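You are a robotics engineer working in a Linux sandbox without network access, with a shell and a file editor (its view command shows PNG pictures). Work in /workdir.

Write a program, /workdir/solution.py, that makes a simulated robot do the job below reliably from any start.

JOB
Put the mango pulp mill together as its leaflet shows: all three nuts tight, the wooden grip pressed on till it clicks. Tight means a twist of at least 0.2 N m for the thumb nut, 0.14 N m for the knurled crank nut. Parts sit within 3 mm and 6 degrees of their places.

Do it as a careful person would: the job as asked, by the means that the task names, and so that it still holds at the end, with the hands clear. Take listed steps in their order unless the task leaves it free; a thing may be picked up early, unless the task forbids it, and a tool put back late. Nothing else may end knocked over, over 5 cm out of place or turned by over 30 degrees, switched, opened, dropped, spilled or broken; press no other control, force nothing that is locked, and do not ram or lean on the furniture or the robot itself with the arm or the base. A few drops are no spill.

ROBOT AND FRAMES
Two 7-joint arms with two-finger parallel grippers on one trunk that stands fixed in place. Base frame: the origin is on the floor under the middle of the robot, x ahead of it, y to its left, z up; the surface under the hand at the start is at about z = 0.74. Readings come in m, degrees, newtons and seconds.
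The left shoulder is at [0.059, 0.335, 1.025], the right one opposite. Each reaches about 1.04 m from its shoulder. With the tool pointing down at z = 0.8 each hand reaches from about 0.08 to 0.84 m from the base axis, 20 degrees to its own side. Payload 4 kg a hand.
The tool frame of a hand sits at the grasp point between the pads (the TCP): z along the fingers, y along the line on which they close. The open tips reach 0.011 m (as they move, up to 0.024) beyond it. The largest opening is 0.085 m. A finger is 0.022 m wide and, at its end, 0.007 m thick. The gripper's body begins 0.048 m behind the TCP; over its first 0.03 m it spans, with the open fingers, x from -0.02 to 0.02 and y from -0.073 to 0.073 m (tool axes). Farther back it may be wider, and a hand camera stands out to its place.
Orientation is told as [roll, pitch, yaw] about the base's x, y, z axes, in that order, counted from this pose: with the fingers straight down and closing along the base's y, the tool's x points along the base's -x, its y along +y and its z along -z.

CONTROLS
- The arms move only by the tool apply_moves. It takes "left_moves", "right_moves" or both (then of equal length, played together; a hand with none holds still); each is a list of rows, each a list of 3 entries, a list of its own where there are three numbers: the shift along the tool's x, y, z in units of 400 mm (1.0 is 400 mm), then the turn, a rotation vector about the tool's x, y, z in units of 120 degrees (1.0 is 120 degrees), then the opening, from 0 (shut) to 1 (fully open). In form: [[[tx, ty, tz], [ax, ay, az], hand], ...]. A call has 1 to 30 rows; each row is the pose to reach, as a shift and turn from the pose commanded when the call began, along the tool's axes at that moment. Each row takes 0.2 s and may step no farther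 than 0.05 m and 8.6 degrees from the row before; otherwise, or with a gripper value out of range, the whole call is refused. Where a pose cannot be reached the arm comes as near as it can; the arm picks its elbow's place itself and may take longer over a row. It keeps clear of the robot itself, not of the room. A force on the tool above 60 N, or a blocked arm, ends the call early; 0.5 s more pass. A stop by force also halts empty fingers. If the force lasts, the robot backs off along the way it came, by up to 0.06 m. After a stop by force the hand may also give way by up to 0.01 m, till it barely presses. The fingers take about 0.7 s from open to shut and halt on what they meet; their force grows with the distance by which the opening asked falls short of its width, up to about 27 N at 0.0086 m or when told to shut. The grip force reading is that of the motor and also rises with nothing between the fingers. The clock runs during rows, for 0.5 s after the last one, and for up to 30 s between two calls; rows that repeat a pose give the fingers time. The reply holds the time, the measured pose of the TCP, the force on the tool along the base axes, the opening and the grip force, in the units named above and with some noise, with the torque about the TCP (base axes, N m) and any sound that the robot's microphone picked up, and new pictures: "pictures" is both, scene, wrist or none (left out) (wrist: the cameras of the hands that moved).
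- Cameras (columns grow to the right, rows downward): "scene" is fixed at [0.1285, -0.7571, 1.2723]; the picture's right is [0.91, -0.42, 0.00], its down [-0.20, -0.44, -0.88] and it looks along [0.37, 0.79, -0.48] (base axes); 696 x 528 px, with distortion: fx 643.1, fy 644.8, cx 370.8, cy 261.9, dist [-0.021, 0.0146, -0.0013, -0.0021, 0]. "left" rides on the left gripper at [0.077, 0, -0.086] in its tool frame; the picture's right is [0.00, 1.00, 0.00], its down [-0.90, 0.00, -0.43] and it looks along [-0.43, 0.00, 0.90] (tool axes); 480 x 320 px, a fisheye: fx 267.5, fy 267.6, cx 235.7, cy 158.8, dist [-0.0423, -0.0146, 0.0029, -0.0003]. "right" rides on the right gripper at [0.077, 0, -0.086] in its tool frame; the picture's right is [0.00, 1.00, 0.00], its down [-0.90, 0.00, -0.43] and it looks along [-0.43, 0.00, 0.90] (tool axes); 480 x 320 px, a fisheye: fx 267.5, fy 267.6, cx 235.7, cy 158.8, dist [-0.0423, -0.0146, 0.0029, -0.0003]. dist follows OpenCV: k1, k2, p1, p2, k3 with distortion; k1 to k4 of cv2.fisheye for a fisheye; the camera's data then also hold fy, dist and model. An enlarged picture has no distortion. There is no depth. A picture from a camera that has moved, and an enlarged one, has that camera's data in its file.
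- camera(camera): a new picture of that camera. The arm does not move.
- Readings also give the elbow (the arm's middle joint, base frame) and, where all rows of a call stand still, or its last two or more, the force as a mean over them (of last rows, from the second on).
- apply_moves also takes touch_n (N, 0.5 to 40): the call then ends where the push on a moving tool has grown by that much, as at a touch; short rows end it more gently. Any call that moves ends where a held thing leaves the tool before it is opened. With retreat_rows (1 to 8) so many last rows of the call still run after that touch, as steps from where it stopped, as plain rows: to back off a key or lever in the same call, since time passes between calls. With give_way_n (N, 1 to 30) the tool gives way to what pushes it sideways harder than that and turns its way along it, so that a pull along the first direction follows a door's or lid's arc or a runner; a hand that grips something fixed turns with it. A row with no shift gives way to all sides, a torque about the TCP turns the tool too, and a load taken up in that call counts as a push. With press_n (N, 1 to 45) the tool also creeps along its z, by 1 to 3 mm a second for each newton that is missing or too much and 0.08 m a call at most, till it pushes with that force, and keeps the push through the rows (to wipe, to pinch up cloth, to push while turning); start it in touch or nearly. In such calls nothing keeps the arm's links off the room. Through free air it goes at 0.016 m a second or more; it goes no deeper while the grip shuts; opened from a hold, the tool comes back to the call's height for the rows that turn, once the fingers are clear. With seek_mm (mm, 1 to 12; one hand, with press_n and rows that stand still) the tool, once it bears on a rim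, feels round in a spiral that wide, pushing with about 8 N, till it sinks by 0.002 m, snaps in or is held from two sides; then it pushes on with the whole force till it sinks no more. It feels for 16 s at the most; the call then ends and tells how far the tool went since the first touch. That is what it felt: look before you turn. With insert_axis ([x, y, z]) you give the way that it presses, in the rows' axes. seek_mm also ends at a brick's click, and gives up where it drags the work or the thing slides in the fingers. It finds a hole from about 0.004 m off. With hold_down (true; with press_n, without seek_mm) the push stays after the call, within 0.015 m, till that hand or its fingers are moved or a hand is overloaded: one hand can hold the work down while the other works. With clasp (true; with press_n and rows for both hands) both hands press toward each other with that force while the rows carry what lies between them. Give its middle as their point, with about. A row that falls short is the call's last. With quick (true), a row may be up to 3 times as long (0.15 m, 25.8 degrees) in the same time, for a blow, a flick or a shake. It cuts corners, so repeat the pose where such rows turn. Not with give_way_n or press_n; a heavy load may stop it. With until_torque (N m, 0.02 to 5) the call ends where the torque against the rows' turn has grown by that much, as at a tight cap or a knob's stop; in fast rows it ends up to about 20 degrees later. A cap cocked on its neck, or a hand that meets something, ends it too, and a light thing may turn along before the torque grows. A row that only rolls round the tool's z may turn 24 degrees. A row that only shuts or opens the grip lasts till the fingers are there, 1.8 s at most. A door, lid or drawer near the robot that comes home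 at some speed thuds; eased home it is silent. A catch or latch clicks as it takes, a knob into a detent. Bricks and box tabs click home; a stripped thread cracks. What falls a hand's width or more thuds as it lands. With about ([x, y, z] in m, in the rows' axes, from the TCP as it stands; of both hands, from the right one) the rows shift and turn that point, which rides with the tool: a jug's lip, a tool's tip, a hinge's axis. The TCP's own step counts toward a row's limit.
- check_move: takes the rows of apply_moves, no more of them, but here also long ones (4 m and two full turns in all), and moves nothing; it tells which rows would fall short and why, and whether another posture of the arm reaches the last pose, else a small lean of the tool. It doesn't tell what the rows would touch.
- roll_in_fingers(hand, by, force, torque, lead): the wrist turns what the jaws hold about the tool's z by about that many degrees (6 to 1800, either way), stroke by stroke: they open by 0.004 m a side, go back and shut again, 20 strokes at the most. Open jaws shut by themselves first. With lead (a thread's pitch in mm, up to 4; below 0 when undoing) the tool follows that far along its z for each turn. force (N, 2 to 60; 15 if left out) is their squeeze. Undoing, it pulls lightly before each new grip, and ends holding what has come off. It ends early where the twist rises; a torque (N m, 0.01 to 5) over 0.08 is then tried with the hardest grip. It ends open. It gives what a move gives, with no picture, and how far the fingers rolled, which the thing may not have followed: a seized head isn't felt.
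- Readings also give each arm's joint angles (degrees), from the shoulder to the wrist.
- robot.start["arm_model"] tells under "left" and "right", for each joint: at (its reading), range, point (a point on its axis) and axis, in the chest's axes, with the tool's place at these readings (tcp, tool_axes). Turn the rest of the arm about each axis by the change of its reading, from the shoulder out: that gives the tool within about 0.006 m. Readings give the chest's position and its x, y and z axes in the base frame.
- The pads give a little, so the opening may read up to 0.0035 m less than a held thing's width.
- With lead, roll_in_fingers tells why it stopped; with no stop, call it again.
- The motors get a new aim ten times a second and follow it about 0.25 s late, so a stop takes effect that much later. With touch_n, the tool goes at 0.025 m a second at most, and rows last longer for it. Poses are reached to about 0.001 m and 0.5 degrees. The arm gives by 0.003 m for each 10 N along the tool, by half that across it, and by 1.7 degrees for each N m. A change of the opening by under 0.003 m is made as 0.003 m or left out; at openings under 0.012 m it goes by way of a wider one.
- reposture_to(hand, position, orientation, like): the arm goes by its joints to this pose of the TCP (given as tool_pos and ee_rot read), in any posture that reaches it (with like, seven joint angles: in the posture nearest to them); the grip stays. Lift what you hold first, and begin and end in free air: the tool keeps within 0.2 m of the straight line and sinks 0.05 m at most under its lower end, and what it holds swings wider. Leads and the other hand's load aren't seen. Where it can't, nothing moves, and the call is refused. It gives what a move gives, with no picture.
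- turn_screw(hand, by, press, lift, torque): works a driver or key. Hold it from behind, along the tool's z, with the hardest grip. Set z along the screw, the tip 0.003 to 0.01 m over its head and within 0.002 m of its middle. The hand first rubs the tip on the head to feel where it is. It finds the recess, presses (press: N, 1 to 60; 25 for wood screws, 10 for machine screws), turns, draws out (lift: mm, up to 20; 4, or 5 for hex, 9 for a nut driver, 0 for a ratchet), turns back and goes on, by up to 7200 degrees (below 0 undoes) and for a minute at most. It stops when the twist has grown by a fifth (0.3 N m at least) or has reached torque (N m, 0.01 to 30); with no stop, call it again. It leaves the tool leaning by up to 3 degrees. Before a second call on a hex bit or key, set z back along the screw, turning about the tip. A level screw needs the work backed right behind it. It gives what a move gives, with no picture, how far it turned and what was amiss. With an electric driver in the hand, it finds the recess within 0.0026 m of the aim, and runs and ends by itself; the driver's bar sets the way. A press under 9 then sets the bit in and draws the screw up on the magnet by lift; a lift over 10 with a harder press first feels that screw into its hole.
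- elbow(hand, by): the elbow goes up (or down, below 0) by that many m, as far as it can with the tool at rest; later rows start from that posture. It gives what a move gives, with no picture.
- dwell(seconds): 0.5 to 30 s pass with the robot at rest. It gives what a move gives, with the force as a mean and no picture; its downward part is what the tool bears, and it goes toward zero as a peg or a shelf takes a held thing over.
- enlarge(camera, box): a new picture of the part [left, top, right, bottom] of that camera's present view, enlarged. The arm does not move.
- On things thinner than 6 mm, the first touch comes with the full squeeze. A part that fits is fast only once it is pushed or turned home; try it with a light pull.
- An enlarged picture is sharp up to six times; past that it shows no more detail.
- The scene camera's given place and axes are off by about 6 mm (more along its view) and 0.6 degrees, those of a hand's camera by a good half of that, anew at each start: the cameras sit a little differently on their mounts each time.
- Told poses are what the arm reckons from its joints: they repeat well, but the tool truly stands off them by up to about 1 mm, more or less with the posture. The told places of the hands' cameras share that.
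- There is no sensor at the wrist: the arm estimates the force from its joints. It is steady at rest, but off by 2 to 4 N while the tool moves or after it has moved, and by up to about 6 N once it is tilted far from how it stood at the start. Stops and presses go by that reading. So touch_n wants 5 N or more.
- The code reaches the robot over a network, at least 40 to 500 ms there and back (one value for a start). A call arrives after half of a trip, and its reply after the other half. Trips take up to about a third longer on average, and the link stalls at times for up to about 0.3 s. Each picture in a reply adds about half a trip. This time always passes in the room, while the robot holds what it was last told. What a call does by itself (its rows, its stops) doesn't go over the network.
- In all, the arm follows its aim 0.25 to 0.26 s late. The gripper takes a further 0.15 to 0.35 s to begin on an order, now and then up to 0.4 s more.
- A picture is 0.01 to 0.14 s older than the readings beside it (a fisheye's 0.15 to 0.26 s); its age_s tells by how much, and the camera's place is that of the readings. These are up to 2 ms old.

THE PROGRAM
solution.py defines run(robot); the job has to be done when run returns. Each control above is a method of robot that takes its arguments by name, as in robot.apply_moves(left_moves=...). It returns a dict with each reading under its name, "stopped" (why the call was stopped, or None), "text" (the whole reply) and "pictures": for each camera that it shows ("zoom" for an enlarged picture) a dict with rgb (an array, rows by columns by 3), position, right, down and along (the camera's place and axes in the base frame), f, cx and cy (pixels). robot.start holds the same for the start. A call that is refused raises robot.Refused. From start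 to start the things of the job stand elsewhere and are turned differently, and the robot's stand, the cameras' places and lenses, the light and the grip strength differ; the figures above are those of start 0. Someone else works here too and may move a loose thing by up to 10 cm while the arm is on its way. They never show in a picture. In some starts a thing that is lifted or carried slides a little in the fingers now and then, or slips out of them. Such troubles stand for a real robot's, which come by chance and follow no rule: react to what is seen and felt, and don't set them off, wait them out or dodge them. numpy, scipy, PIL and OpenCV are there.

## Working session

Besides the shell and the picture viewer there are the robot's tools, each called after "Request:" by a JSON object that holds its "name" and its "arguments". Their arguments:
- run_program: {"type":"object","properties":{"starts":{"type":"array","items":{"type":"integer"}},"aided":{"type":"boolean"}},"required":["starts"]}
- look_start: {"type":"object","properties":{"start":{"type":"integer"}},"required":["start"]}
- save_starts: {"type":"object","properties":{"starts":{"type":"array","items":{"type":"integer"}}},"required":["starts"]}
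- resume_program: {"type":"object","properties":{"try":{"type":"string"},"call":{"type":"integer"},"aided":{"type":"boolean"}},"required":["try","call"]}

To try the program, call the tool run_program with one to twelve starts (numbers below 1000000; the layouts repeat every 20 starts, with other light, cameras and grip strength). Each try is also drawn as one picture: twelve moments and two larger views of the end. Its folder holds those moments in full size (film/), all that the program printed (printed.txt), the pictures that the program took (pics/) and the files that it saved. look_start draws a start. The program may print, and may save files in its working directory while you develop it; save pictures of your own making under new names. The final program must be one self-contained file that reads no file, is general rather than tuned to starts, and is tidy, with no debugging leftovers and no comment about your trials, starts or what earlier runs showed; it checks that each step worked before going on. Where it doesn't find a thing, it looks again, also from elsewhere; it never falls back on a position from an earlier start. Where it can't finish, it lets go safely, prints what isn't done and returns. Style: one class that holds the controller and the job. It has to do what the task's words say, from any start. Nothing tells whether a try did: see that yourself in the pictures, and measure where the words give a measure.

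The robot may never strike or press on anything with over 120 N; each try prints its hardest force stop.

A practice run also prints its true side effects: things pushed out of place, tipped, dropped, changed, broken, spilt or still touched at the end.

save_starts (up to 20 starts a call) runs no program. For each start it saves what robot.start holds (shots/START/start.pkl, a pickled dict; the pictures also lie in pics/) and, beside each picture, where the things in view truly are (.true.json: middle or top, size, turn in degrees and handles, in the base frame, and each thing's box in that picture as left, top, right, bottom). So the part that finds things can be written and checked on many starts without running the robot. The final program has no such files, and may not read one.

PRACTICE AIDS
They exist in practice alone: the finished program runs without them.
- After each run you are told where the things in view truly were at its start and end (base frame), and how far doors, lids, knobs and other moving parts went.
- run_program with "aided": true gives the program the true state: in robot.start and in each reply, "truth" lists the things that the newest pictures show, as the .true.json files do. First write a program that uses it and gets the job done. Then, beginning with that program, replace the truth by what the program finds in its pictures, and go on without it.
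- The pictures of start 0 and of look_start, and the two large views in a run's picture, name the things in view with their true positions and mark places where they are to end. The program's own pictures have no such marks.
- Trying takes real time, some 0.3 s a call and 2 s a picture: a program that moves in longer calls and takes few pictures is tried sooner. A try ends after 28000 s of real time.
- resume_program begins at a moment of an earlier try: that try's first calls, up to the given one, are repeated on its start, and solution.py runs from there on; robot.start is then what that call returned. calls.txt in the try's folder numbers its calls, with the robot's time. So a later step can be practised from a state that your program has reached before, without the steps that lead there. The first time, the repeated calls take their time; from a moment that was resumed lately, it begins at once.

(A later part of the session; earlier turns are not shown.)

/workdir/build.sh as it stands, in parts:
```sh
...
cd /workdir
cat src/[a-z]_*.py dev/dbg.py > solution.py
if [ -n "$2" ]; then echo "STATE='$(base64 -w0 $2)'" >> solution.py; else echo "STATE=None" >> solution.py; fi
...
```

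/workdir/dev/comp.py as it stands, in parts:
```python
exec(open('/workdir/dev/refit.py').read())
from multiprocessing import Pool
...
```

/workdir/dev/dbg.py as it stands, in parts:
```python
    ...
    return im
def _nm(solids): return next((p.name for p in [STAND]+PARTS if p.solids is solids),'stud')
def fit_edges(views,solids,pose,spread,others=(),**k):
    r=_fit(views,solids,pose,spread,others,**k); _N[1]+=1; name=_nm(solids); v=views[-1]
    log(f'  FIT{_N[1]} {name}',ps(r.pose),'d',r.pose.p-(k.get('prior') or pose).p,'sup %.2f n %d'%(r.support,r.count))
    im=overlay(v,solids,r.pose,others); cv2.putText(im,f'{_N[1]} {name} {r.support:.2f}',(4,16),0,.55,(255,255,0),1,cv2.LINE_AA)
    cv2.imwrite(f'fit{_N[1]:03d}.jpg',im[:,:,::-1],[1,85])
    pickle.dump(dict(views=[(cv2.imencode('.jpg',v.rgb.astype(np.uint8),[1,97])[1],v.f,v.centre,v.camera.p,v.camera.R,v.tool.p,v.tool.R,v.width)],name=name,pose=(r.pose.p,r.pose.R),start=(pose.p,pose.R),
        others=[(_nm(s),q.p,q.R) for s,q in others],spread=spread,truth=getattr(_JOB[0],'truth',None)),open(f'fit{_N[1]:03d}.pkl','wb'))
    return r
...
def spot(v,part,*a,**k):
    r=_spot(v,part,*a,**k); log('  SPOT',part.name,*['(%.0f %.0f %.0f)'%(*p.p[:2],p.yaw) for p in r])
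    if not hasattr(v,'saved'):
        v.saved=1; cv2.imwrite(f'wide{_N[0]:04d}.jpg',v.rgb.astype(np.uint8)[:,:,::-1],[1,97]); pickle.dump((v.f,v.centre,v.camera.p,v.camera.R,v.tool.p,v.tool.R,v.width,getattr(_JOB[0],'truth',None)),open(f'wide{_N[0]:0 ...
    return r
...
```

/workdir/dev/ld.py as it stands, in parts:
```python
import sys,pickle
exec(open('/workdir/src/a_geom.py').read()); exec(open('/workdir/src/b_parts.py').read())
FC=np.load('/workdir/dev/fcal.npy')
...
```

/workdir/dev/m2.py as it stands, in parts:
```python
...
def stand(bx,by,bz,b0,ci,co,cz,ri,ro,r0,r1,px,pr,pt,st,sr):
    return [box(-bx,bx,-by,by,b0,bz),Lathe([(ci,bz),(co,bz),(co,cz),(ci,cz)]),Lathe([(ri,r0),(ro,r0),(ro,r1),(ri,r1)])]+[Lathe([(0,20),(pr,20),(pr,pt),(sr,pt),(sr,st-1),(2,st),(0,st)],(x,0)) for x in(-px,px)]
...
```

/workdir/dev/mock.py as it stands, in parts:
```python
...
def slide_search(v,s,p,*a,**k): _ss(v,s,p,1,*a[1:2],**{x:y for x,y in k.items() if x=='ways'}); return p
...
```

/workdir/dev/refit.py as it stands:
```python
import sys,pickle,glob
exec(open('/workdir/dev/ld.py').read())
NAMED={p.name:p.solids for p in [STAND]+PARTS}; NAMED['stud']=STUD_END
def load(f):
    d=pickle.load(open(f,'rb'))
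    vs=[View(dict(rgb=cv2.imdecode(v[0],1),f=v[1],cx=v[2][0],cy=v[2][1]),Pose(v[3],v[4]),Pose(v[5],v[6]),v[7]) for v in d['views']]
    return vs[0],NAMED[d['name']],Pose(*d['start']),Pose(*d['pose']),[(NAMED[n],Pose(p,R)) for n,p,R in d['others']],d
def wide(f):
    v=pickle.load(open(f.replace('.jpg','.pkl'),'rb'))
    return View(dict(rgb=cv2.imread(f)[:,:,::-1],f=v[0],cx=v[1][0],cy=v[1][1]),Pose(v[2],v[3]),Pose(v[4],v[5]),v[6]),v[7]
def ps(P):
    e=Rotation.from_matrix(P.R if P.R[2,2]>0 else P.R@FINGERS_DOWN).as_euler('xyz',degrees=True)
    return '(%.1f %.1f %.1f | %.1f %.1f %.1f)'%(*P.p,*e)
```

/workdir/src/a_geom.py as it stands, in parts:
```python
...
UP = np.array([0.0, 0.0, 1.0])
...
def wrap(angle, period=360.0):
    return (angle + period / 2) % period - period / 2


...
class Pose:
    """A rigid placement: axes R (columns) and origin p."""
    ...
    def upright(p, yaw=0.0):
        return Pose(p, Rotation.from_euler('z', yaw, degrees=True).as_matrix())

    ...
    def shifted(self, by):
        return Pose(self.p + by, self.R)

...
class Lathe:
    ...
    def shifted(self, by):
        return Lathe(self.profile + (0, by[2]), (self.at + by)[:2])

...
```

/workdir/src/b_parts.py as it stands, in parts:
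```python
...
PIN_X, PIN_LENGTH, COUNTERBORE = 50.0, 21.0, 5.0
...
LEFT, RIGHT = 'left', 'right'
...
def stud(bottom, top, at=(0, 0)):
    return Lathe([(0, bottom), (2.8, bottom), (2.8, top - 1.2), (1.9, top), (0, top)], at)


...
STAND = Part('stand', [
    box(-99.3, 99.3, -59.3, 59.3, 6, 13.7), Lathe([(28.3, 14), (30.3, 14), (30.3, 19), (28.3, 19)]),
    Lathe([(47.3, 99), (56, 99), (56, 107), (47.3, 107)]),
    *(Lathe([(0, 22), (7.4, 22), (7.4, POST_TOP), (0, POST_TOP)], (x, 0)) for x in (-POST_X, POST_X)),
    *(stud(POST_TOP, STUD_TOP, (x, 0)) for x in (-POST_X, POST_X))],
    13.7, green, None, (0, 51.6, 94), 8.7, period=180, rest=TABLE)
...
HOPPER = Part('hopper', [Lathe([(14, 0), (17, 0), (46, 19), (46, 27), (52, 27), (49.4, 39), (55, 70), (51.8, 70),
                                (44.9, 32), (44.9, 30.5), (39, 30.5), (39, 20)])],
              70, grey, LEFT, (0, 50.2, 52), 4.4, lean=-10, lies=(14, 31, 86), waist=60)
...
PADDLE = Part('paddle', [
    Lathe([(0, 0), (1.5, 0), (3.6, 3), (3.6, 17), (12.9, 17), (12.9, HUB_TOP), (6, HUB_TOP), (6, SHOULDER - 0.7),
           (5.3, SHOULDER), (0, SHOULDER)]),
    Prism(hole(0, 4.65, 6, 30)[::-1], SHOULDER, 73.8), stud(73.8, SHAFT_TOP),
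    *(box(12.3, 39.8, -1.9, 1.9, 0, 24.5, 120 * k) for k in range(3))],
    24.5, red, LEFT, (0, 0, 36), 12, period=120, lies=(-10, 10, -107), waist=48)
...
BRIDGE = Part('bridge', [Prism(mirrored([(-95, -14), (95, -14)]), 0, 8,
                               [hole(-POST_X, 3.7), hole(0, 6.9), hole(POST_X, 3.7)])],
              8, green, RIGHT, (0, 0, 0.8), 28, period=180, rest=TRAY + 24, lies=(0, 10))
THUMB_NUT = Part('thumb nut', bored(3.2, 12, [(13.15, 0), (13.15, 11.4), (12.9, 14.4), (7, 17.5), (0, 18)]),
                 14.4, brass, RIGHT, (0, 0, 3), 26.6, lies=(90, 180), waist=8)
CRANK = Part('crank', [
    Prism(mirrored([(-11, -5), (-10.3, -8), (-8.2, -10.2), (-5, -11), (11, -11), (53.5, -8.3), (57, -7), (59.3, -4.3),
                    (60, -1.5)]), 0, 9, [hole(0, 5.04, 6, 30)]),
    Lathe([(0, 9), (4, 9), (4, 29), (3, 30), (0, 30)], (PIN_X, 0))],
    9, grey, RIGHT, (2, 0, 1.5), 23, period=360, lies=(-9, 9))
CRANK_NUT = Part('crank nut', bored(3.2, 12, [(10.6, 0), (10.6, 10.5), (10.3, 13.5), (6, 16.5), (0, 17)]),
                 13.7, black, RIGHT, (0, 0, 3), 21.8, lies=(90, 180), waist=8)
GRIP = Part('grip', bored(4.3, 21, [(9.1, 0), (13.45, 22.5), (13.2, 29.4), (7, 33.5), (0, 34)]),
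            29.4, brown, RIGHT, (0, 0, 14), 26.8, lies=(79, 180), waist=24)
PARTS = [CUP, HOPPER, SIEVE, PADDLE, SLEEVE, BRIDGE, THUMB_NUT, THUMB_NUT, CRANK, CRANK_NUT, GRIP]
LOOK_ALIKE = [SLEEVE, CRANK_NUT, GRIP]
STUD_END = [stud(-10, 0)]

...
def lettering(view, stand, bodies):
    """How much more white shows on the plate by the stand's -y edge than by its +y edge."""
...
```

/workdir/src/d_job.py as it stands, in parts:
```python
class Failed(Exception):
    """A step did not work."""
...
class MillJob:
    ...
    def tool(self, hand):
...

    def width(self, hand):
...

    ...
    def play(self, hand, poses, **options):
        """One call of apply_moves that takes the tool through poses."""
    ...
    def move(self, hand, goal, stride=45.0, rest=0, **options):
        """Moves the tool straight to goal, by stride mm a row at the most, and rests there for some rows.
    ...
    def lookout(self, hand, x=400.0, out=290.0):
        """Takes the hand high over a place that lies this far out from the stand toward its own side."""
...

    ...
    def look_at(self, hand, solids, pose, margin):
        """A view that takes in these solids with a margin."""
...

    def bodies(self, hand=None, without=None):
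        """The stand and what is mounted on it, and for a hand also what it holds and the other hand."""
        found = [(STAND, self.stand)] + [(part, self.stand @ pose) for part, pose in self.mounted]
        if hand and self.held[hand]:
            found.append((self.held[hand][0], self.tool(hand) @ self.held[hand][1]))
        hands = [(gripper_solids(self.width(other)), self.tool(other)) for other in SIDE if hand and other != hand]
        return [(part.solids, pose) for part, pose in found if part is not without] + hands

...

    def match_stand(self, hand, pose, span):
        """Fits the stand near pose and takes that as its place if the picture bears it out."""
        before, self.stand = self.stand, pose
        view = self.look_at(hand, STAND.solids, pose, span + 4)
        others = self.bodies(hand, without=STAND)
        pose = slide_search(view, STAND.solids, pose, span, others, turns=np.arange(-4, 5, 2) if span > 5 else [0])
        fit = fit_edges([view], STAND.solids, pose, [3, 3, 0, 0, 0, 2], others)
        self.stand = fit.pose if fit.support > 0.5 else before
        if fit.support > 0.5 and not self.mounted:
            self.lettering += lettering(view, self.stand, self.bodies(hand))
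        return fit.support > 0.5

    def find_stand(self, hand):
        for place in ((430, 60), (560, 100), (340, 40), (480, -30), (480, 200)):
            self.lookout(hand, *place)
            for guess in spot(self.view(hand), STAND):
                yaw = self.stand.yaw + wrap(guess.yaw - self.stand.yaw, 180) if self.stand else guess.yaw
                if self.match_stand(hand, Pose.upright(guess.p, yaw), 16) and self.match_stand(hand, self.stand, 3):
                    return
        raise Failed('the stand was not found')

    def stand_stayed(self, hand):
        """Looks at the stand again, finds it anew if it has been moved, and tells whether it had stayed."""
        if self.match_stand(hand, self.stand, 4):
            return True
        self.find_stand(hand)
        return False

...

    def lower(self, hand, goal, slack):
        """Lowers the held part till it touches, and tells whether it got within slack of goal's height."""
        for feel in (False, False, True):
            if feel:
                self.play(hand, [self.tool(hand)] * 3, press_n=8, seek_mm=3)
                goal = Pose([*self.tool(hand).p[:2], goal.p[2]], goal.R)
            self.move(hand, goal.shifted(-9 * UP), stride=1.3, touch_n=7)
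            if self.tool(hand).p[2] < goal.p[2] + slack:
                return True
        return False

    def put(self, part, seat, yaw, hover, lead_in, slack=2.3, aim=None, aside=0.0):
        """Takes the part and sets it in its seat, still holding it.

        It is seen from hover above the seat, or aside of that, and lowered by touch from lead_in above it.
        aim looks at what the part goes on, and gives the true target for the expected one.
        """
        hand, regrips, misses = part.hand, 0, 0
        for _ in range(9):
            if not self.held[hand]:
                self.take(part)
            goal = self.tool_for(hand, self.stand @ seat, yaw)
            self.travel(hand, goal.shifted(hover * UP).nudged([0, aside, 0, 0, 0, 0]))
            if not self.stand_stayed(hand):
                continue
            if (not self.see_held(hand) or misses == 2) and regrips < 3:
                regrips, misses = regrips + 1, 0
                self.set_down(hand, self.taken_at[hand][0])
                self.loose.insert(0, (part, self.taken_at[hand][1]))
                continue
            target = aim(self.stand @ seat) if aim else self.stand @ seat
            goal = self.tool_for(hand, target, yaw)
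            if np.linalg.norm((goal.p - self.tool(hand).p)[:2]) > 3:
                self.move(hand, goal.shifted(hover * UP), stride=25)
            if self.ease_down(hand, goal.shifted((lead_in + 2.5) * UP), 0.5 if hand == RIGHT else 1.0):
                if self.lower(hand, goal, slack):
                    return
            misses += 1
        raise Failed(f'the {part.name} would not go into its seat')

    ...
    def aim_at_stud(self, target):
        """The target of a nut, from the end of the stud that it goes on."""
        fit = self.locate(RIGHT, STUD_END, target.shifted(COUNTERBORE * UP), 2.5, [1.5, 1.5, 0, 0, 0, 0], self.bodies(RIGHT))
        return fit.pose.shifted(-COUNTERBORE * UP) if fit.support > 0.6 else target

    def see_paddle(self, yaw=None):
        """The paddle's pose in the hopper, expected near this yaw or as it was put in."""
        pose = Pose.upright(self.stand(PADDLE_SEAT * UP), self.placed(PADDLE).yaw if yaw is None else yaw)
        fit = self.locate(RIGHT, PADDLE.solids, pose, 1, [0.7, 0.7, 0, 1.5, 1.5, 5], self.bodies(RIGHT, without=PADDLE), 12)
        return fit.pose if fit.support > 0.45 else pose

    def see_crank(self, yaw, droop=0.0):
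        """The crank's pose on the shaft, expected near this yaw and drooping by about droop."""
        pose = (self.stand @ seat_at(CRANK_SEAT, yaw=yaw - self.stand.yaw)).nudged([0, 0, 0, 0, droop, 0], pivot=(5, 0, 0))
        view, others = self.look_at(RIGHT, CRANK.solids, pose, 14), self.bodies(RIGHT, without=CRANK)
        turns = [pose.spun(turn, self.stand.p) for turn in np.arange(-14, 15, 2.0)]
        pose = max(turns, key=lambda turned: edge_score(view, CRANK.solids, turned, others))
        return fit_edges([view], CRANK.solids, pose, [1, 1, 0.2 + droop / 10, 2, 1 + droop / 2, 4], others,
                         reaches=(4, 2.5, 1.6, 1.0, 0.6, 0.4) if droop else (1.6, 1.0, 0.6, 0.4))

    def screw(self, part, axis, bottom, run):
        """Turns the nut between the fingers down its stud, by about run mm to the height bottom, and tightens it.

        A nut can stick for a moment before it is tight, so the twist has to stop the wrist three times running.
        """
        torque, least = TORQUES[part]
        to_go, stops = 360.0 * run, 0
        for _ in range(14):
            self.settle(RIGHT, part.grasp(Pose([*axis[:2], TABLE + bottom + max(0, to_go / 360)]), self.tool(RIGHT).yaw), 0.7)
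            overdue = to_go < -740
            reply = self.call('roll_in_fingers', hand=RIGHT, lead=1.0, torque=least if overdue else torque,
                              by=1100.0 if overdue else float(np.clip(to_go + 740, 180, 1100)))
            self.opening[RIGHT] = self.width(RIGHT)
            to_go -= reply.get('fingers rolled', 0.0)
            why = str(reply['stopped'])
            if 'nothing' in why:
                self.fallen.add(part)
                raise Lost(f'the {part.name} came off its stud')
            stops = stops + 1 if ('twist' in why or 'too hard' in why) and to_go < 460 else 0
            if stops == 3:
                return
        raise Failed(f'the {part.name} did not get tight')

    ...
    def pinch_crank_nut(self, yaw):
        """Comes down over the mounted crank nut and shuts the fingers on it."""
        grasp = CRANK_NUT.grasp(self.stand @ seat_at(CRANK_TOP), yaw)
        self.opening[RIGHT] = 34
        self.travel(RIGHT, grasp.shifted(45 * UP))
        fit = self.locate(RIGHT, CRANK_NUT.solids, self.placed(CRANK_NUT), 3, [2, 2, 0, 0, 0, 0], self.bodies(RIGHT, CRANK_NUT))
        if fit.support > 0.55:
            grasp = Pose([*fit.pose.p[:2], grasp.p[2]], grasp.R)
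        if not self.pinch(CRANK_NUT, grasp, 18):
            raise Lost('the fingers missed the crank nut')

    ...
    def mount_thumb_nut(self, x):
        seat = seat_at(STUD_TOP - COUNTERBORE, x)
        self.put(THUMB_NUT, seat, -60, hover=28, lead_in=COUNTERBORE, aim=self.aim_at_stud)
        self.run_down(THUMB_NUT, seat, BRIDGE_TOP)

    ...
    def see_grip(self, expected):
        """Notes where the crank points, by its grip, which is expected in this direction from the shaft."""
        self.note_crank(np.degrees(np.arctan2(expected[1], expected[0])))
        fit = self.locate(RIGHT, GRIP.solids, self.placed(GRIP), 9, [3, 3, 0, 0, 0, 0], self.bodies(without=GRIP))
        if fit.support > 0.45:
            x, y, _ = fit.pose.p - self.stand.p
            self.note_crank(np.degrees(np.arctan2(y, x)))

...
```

View /workdir/v/a.png

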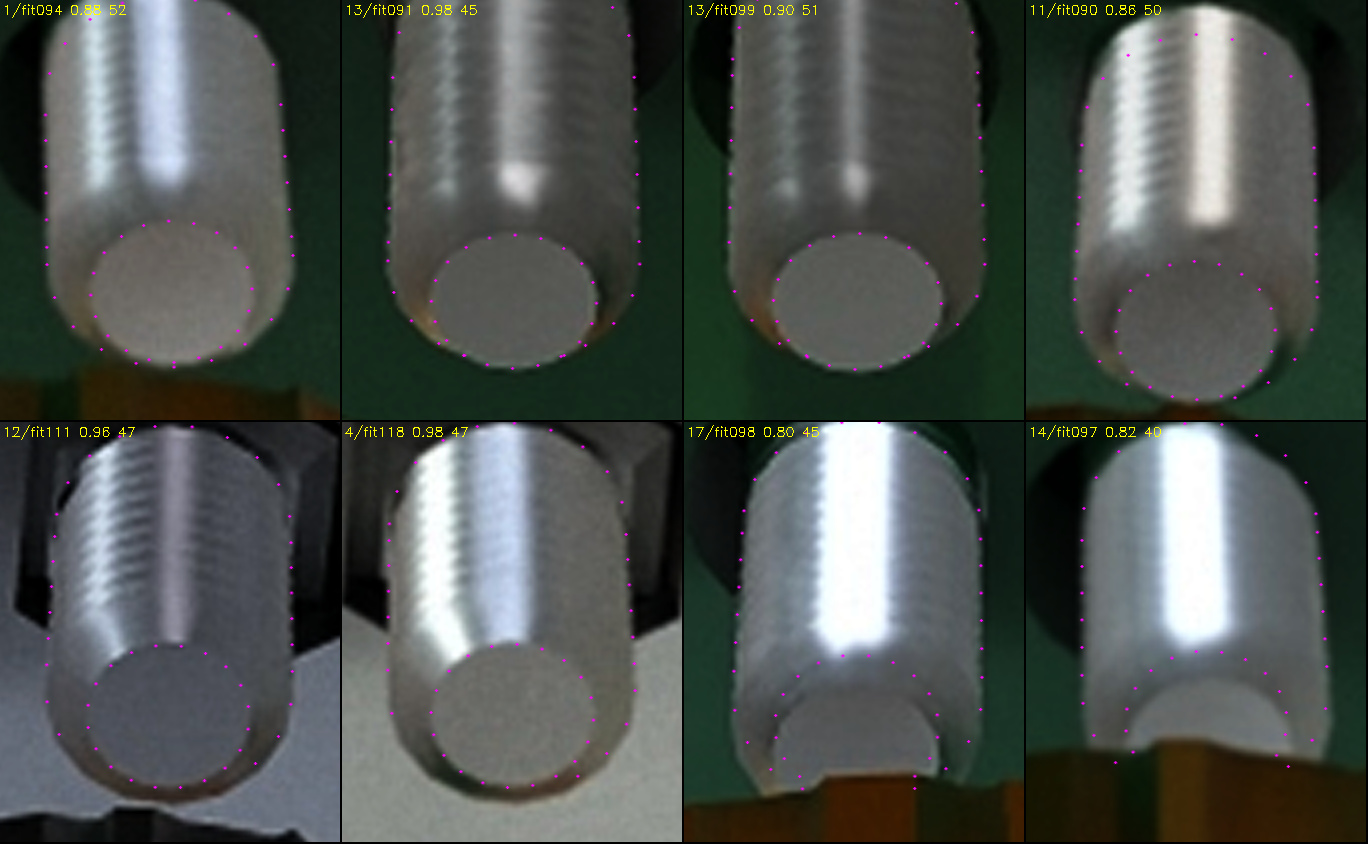

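```bash
cd /workdir; python3 - <<'E'
def sub(s,a,b):
    assert s.count(a)==1,(s.count(a),a)
    return s.replace(a,b)
s=open('src/b_parts.py').read()
s=sub(s,"(2.8, bottom), (2.8, top - 1.2), (1.9, top)","(3, bottom), (3, top - 1.6), (1.95, top)")
s=sub(s,"STUD_END = [stud(-10, 0)]","STUD_END = [stud(-10.5, 0)]")
open('src/b_parts.py','w').write(s)
s=open('src/d_job.py').read()
s=sub(s,s[s.index("    def match_stand("):s.index("    def stand_stayed(")],'''    def match_stand(self, hand, pose, span):
        """Fits the stand, with the parts that sit firmly on it, near pose; takes the fit if the picture bears it out."""
        before, self.stand = self.stand, pose
        solids = STAND.solids + [solid.shifted(at.p) for part, at in self.mounted if part in FRAME for solid in part.solids]
        view = self.look_at(hand, STAND.solids, pose, span + 4)
        others = self.bodies(hand, without=FRAME)
        pose = slide_search(view, solids, pose, span, others, turns=np.arange(-4, 5, 2) if span > 5 else [0])
        fit = fit_edges([view], solids, pose, [3, 3, 0, 0, 0, 2], others)
        self.stand = fit.pose if fit.support > 0.52 else before
        if fit.support > 0.52 and not self.mounted:
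            self.lettering += lettering(view, self.stand, self.bodies(hand))
        return fit.support > 0.52

    def find_stand(self, hand):
        for place in ((430, 60), (560, 100), (340, 40), (480, -30), (480, 200)):
            self.lookout(hand, *place)
            for guess in spot(self.view(hand), STAND) + [self.stand] * bool(self.stand):
                yaw = self.stand.yaw + wrap(guess.yaw - self.stand.yaw, 180) if self.stand else guess.yaw
                if self.match_stand(hand, Pose.upright(guess.p, yaw), 16) and self.match_stand(hand, self.stand, 3):
                    return
        raise Failed('the stand was not found')

''')
s=sub(s,"def bodies(self, hand=None, without=None):","def bodies(self, hand=None, without=()):")
s=sub(s,"for part, pose in found if part is not without]","for part, pose in found if part not in without]")
s=sub(s,"without=PADDLE)","without=[PADDLE])")
s=sub(s,"without=CRANK)","without=[CRANK])")
s=sub(s,"self.bodies(RIGHT, CRANK_NUT)","self.bodies(RIGHT, [CRANK_NUT])")
s=sub(s,"without=GRIP)","without=[GRIP])")
s=sub(s,s[s.index("    def lower("):s.index("    def put(")],'''    def lower(self, hand, goal, slack):
        """Lowers the held part till it touches, and tells whether it is then at goal, or at most slack above it."""
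        down = goal.shifted(-9 * UP)
        for feel in (False, False, True):
            if feel:
                self.play(hand, [self.tool(hand)] * 3, press_n=8, seek_mm=3)
                down = Pose([*self.tool(hand).p[:2], down.p[2]], down.R)
            self.move(hand, down, stride=1.3, touch_n=7)
            miss = self.tool(hand).p - goal.p
            if miss[2] < slack:
                return miss[2] > -3.5 and np.linalg.norm(miss[:2]) < 4.5
        return False

''')
s=sub(s,'''COUNTERBORE * UP), 2.5, [1.5, 1.5, 0, 0, 0, 0], self.bodies(RIGHT))
        return fit.pose.shifted(-COUNTERBORE * UP) if fit.support > 0.6 else target''','''COUNTERBORE * UP), 3, [1.5, 1.5, 0, 0, 0, 0], self.bodies(RIGHT))
        return fit.pose.shifted(-COUNTERBORE * UP) if fit.support > 0.65 and fit.count > 30 else target''')
s=s.replace("hover=28, lead_in=COUNTERBORE","hover=38, lead_in=COUNTERBORE")
s=sub(s,"            if 'nothing' in why:","            if 'nothing' in why or self.width(RIGHT) < part.width:")
open('src/d_job.py','w').write(s)
s=open('src/b_parts.py').read()
s=sub(s,"LOOK_ALIKE = ","FRAME = [STAND, HOPPER, BRIDGE, THUMB_NUT]\nLOOK_ALIKE = ")
open('src/b_parts.py','w').write(s)
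s=open('dev/dbg.py').read()
s=sub(s,"if p.solids is solids),'stud')","if p.solids is solids),'stud' if solids is STUD_END else 'stand' if solids[0] is STAND.solids[0] else 'hand')")
open('dev/dbg.py','w').write(s)
s=open('dev/refit.py').read()
s=sub(s,"for n,p,R in d['others']],d","for n,p,R in d['others'] if n!='hand'],d")
open('dev/refit.py','w').write(s)
E
grep -h "roll_" runs/027_*/log.txt | grep -o " w [0-9.]*" | sort | uniq -c | sort -k3 -n | awk '{printf "%s:%s ",$3,$1}'; echo; grep -h "END True" runs/027_*/log.txt | python3 -c "
import sys,numpy as np
A=np.array([eval(l.split('True')[1]) for l in sys.stdin]); print(len(A),np.sort(np.hypot(A[:,0],A[:,1]))[-6:].round(1),np.sort(A[:,2])[:6])"
./build.sh dev/empty.py; time python3 dev/mock.py 7
```

```text
0.0:1 12.8:1 31.8:3 31.9:5 32.0:4 32.3:4 32.4:5 32.5:3 32.6:3 32.8:23 32.9:14 33.1:6 33.2:5 33.3:7 33.6:3 33.7:1 33.9:1 34.1:1 38.9:2 39.1:27 39.2:4 39.3:10 39.4:10 39.6:1 39.7:5 39.8:6 39.9:1 40.0:9 40.1:2 40.2:3 40.3:14 40.4:4 40.5:5 40.6:5 40.7:2 40.8:6 40.9:5 41.0:1 41.5:1 
131 [1.6 1.7 1.8 2.  2.9 6.6] [-2.89 -1.43 -1.42 -1.24 -1.22 -1.14]
The mill is put together.
real	0m30.845s
user	0m29.956s
sys	0m0.883s
```

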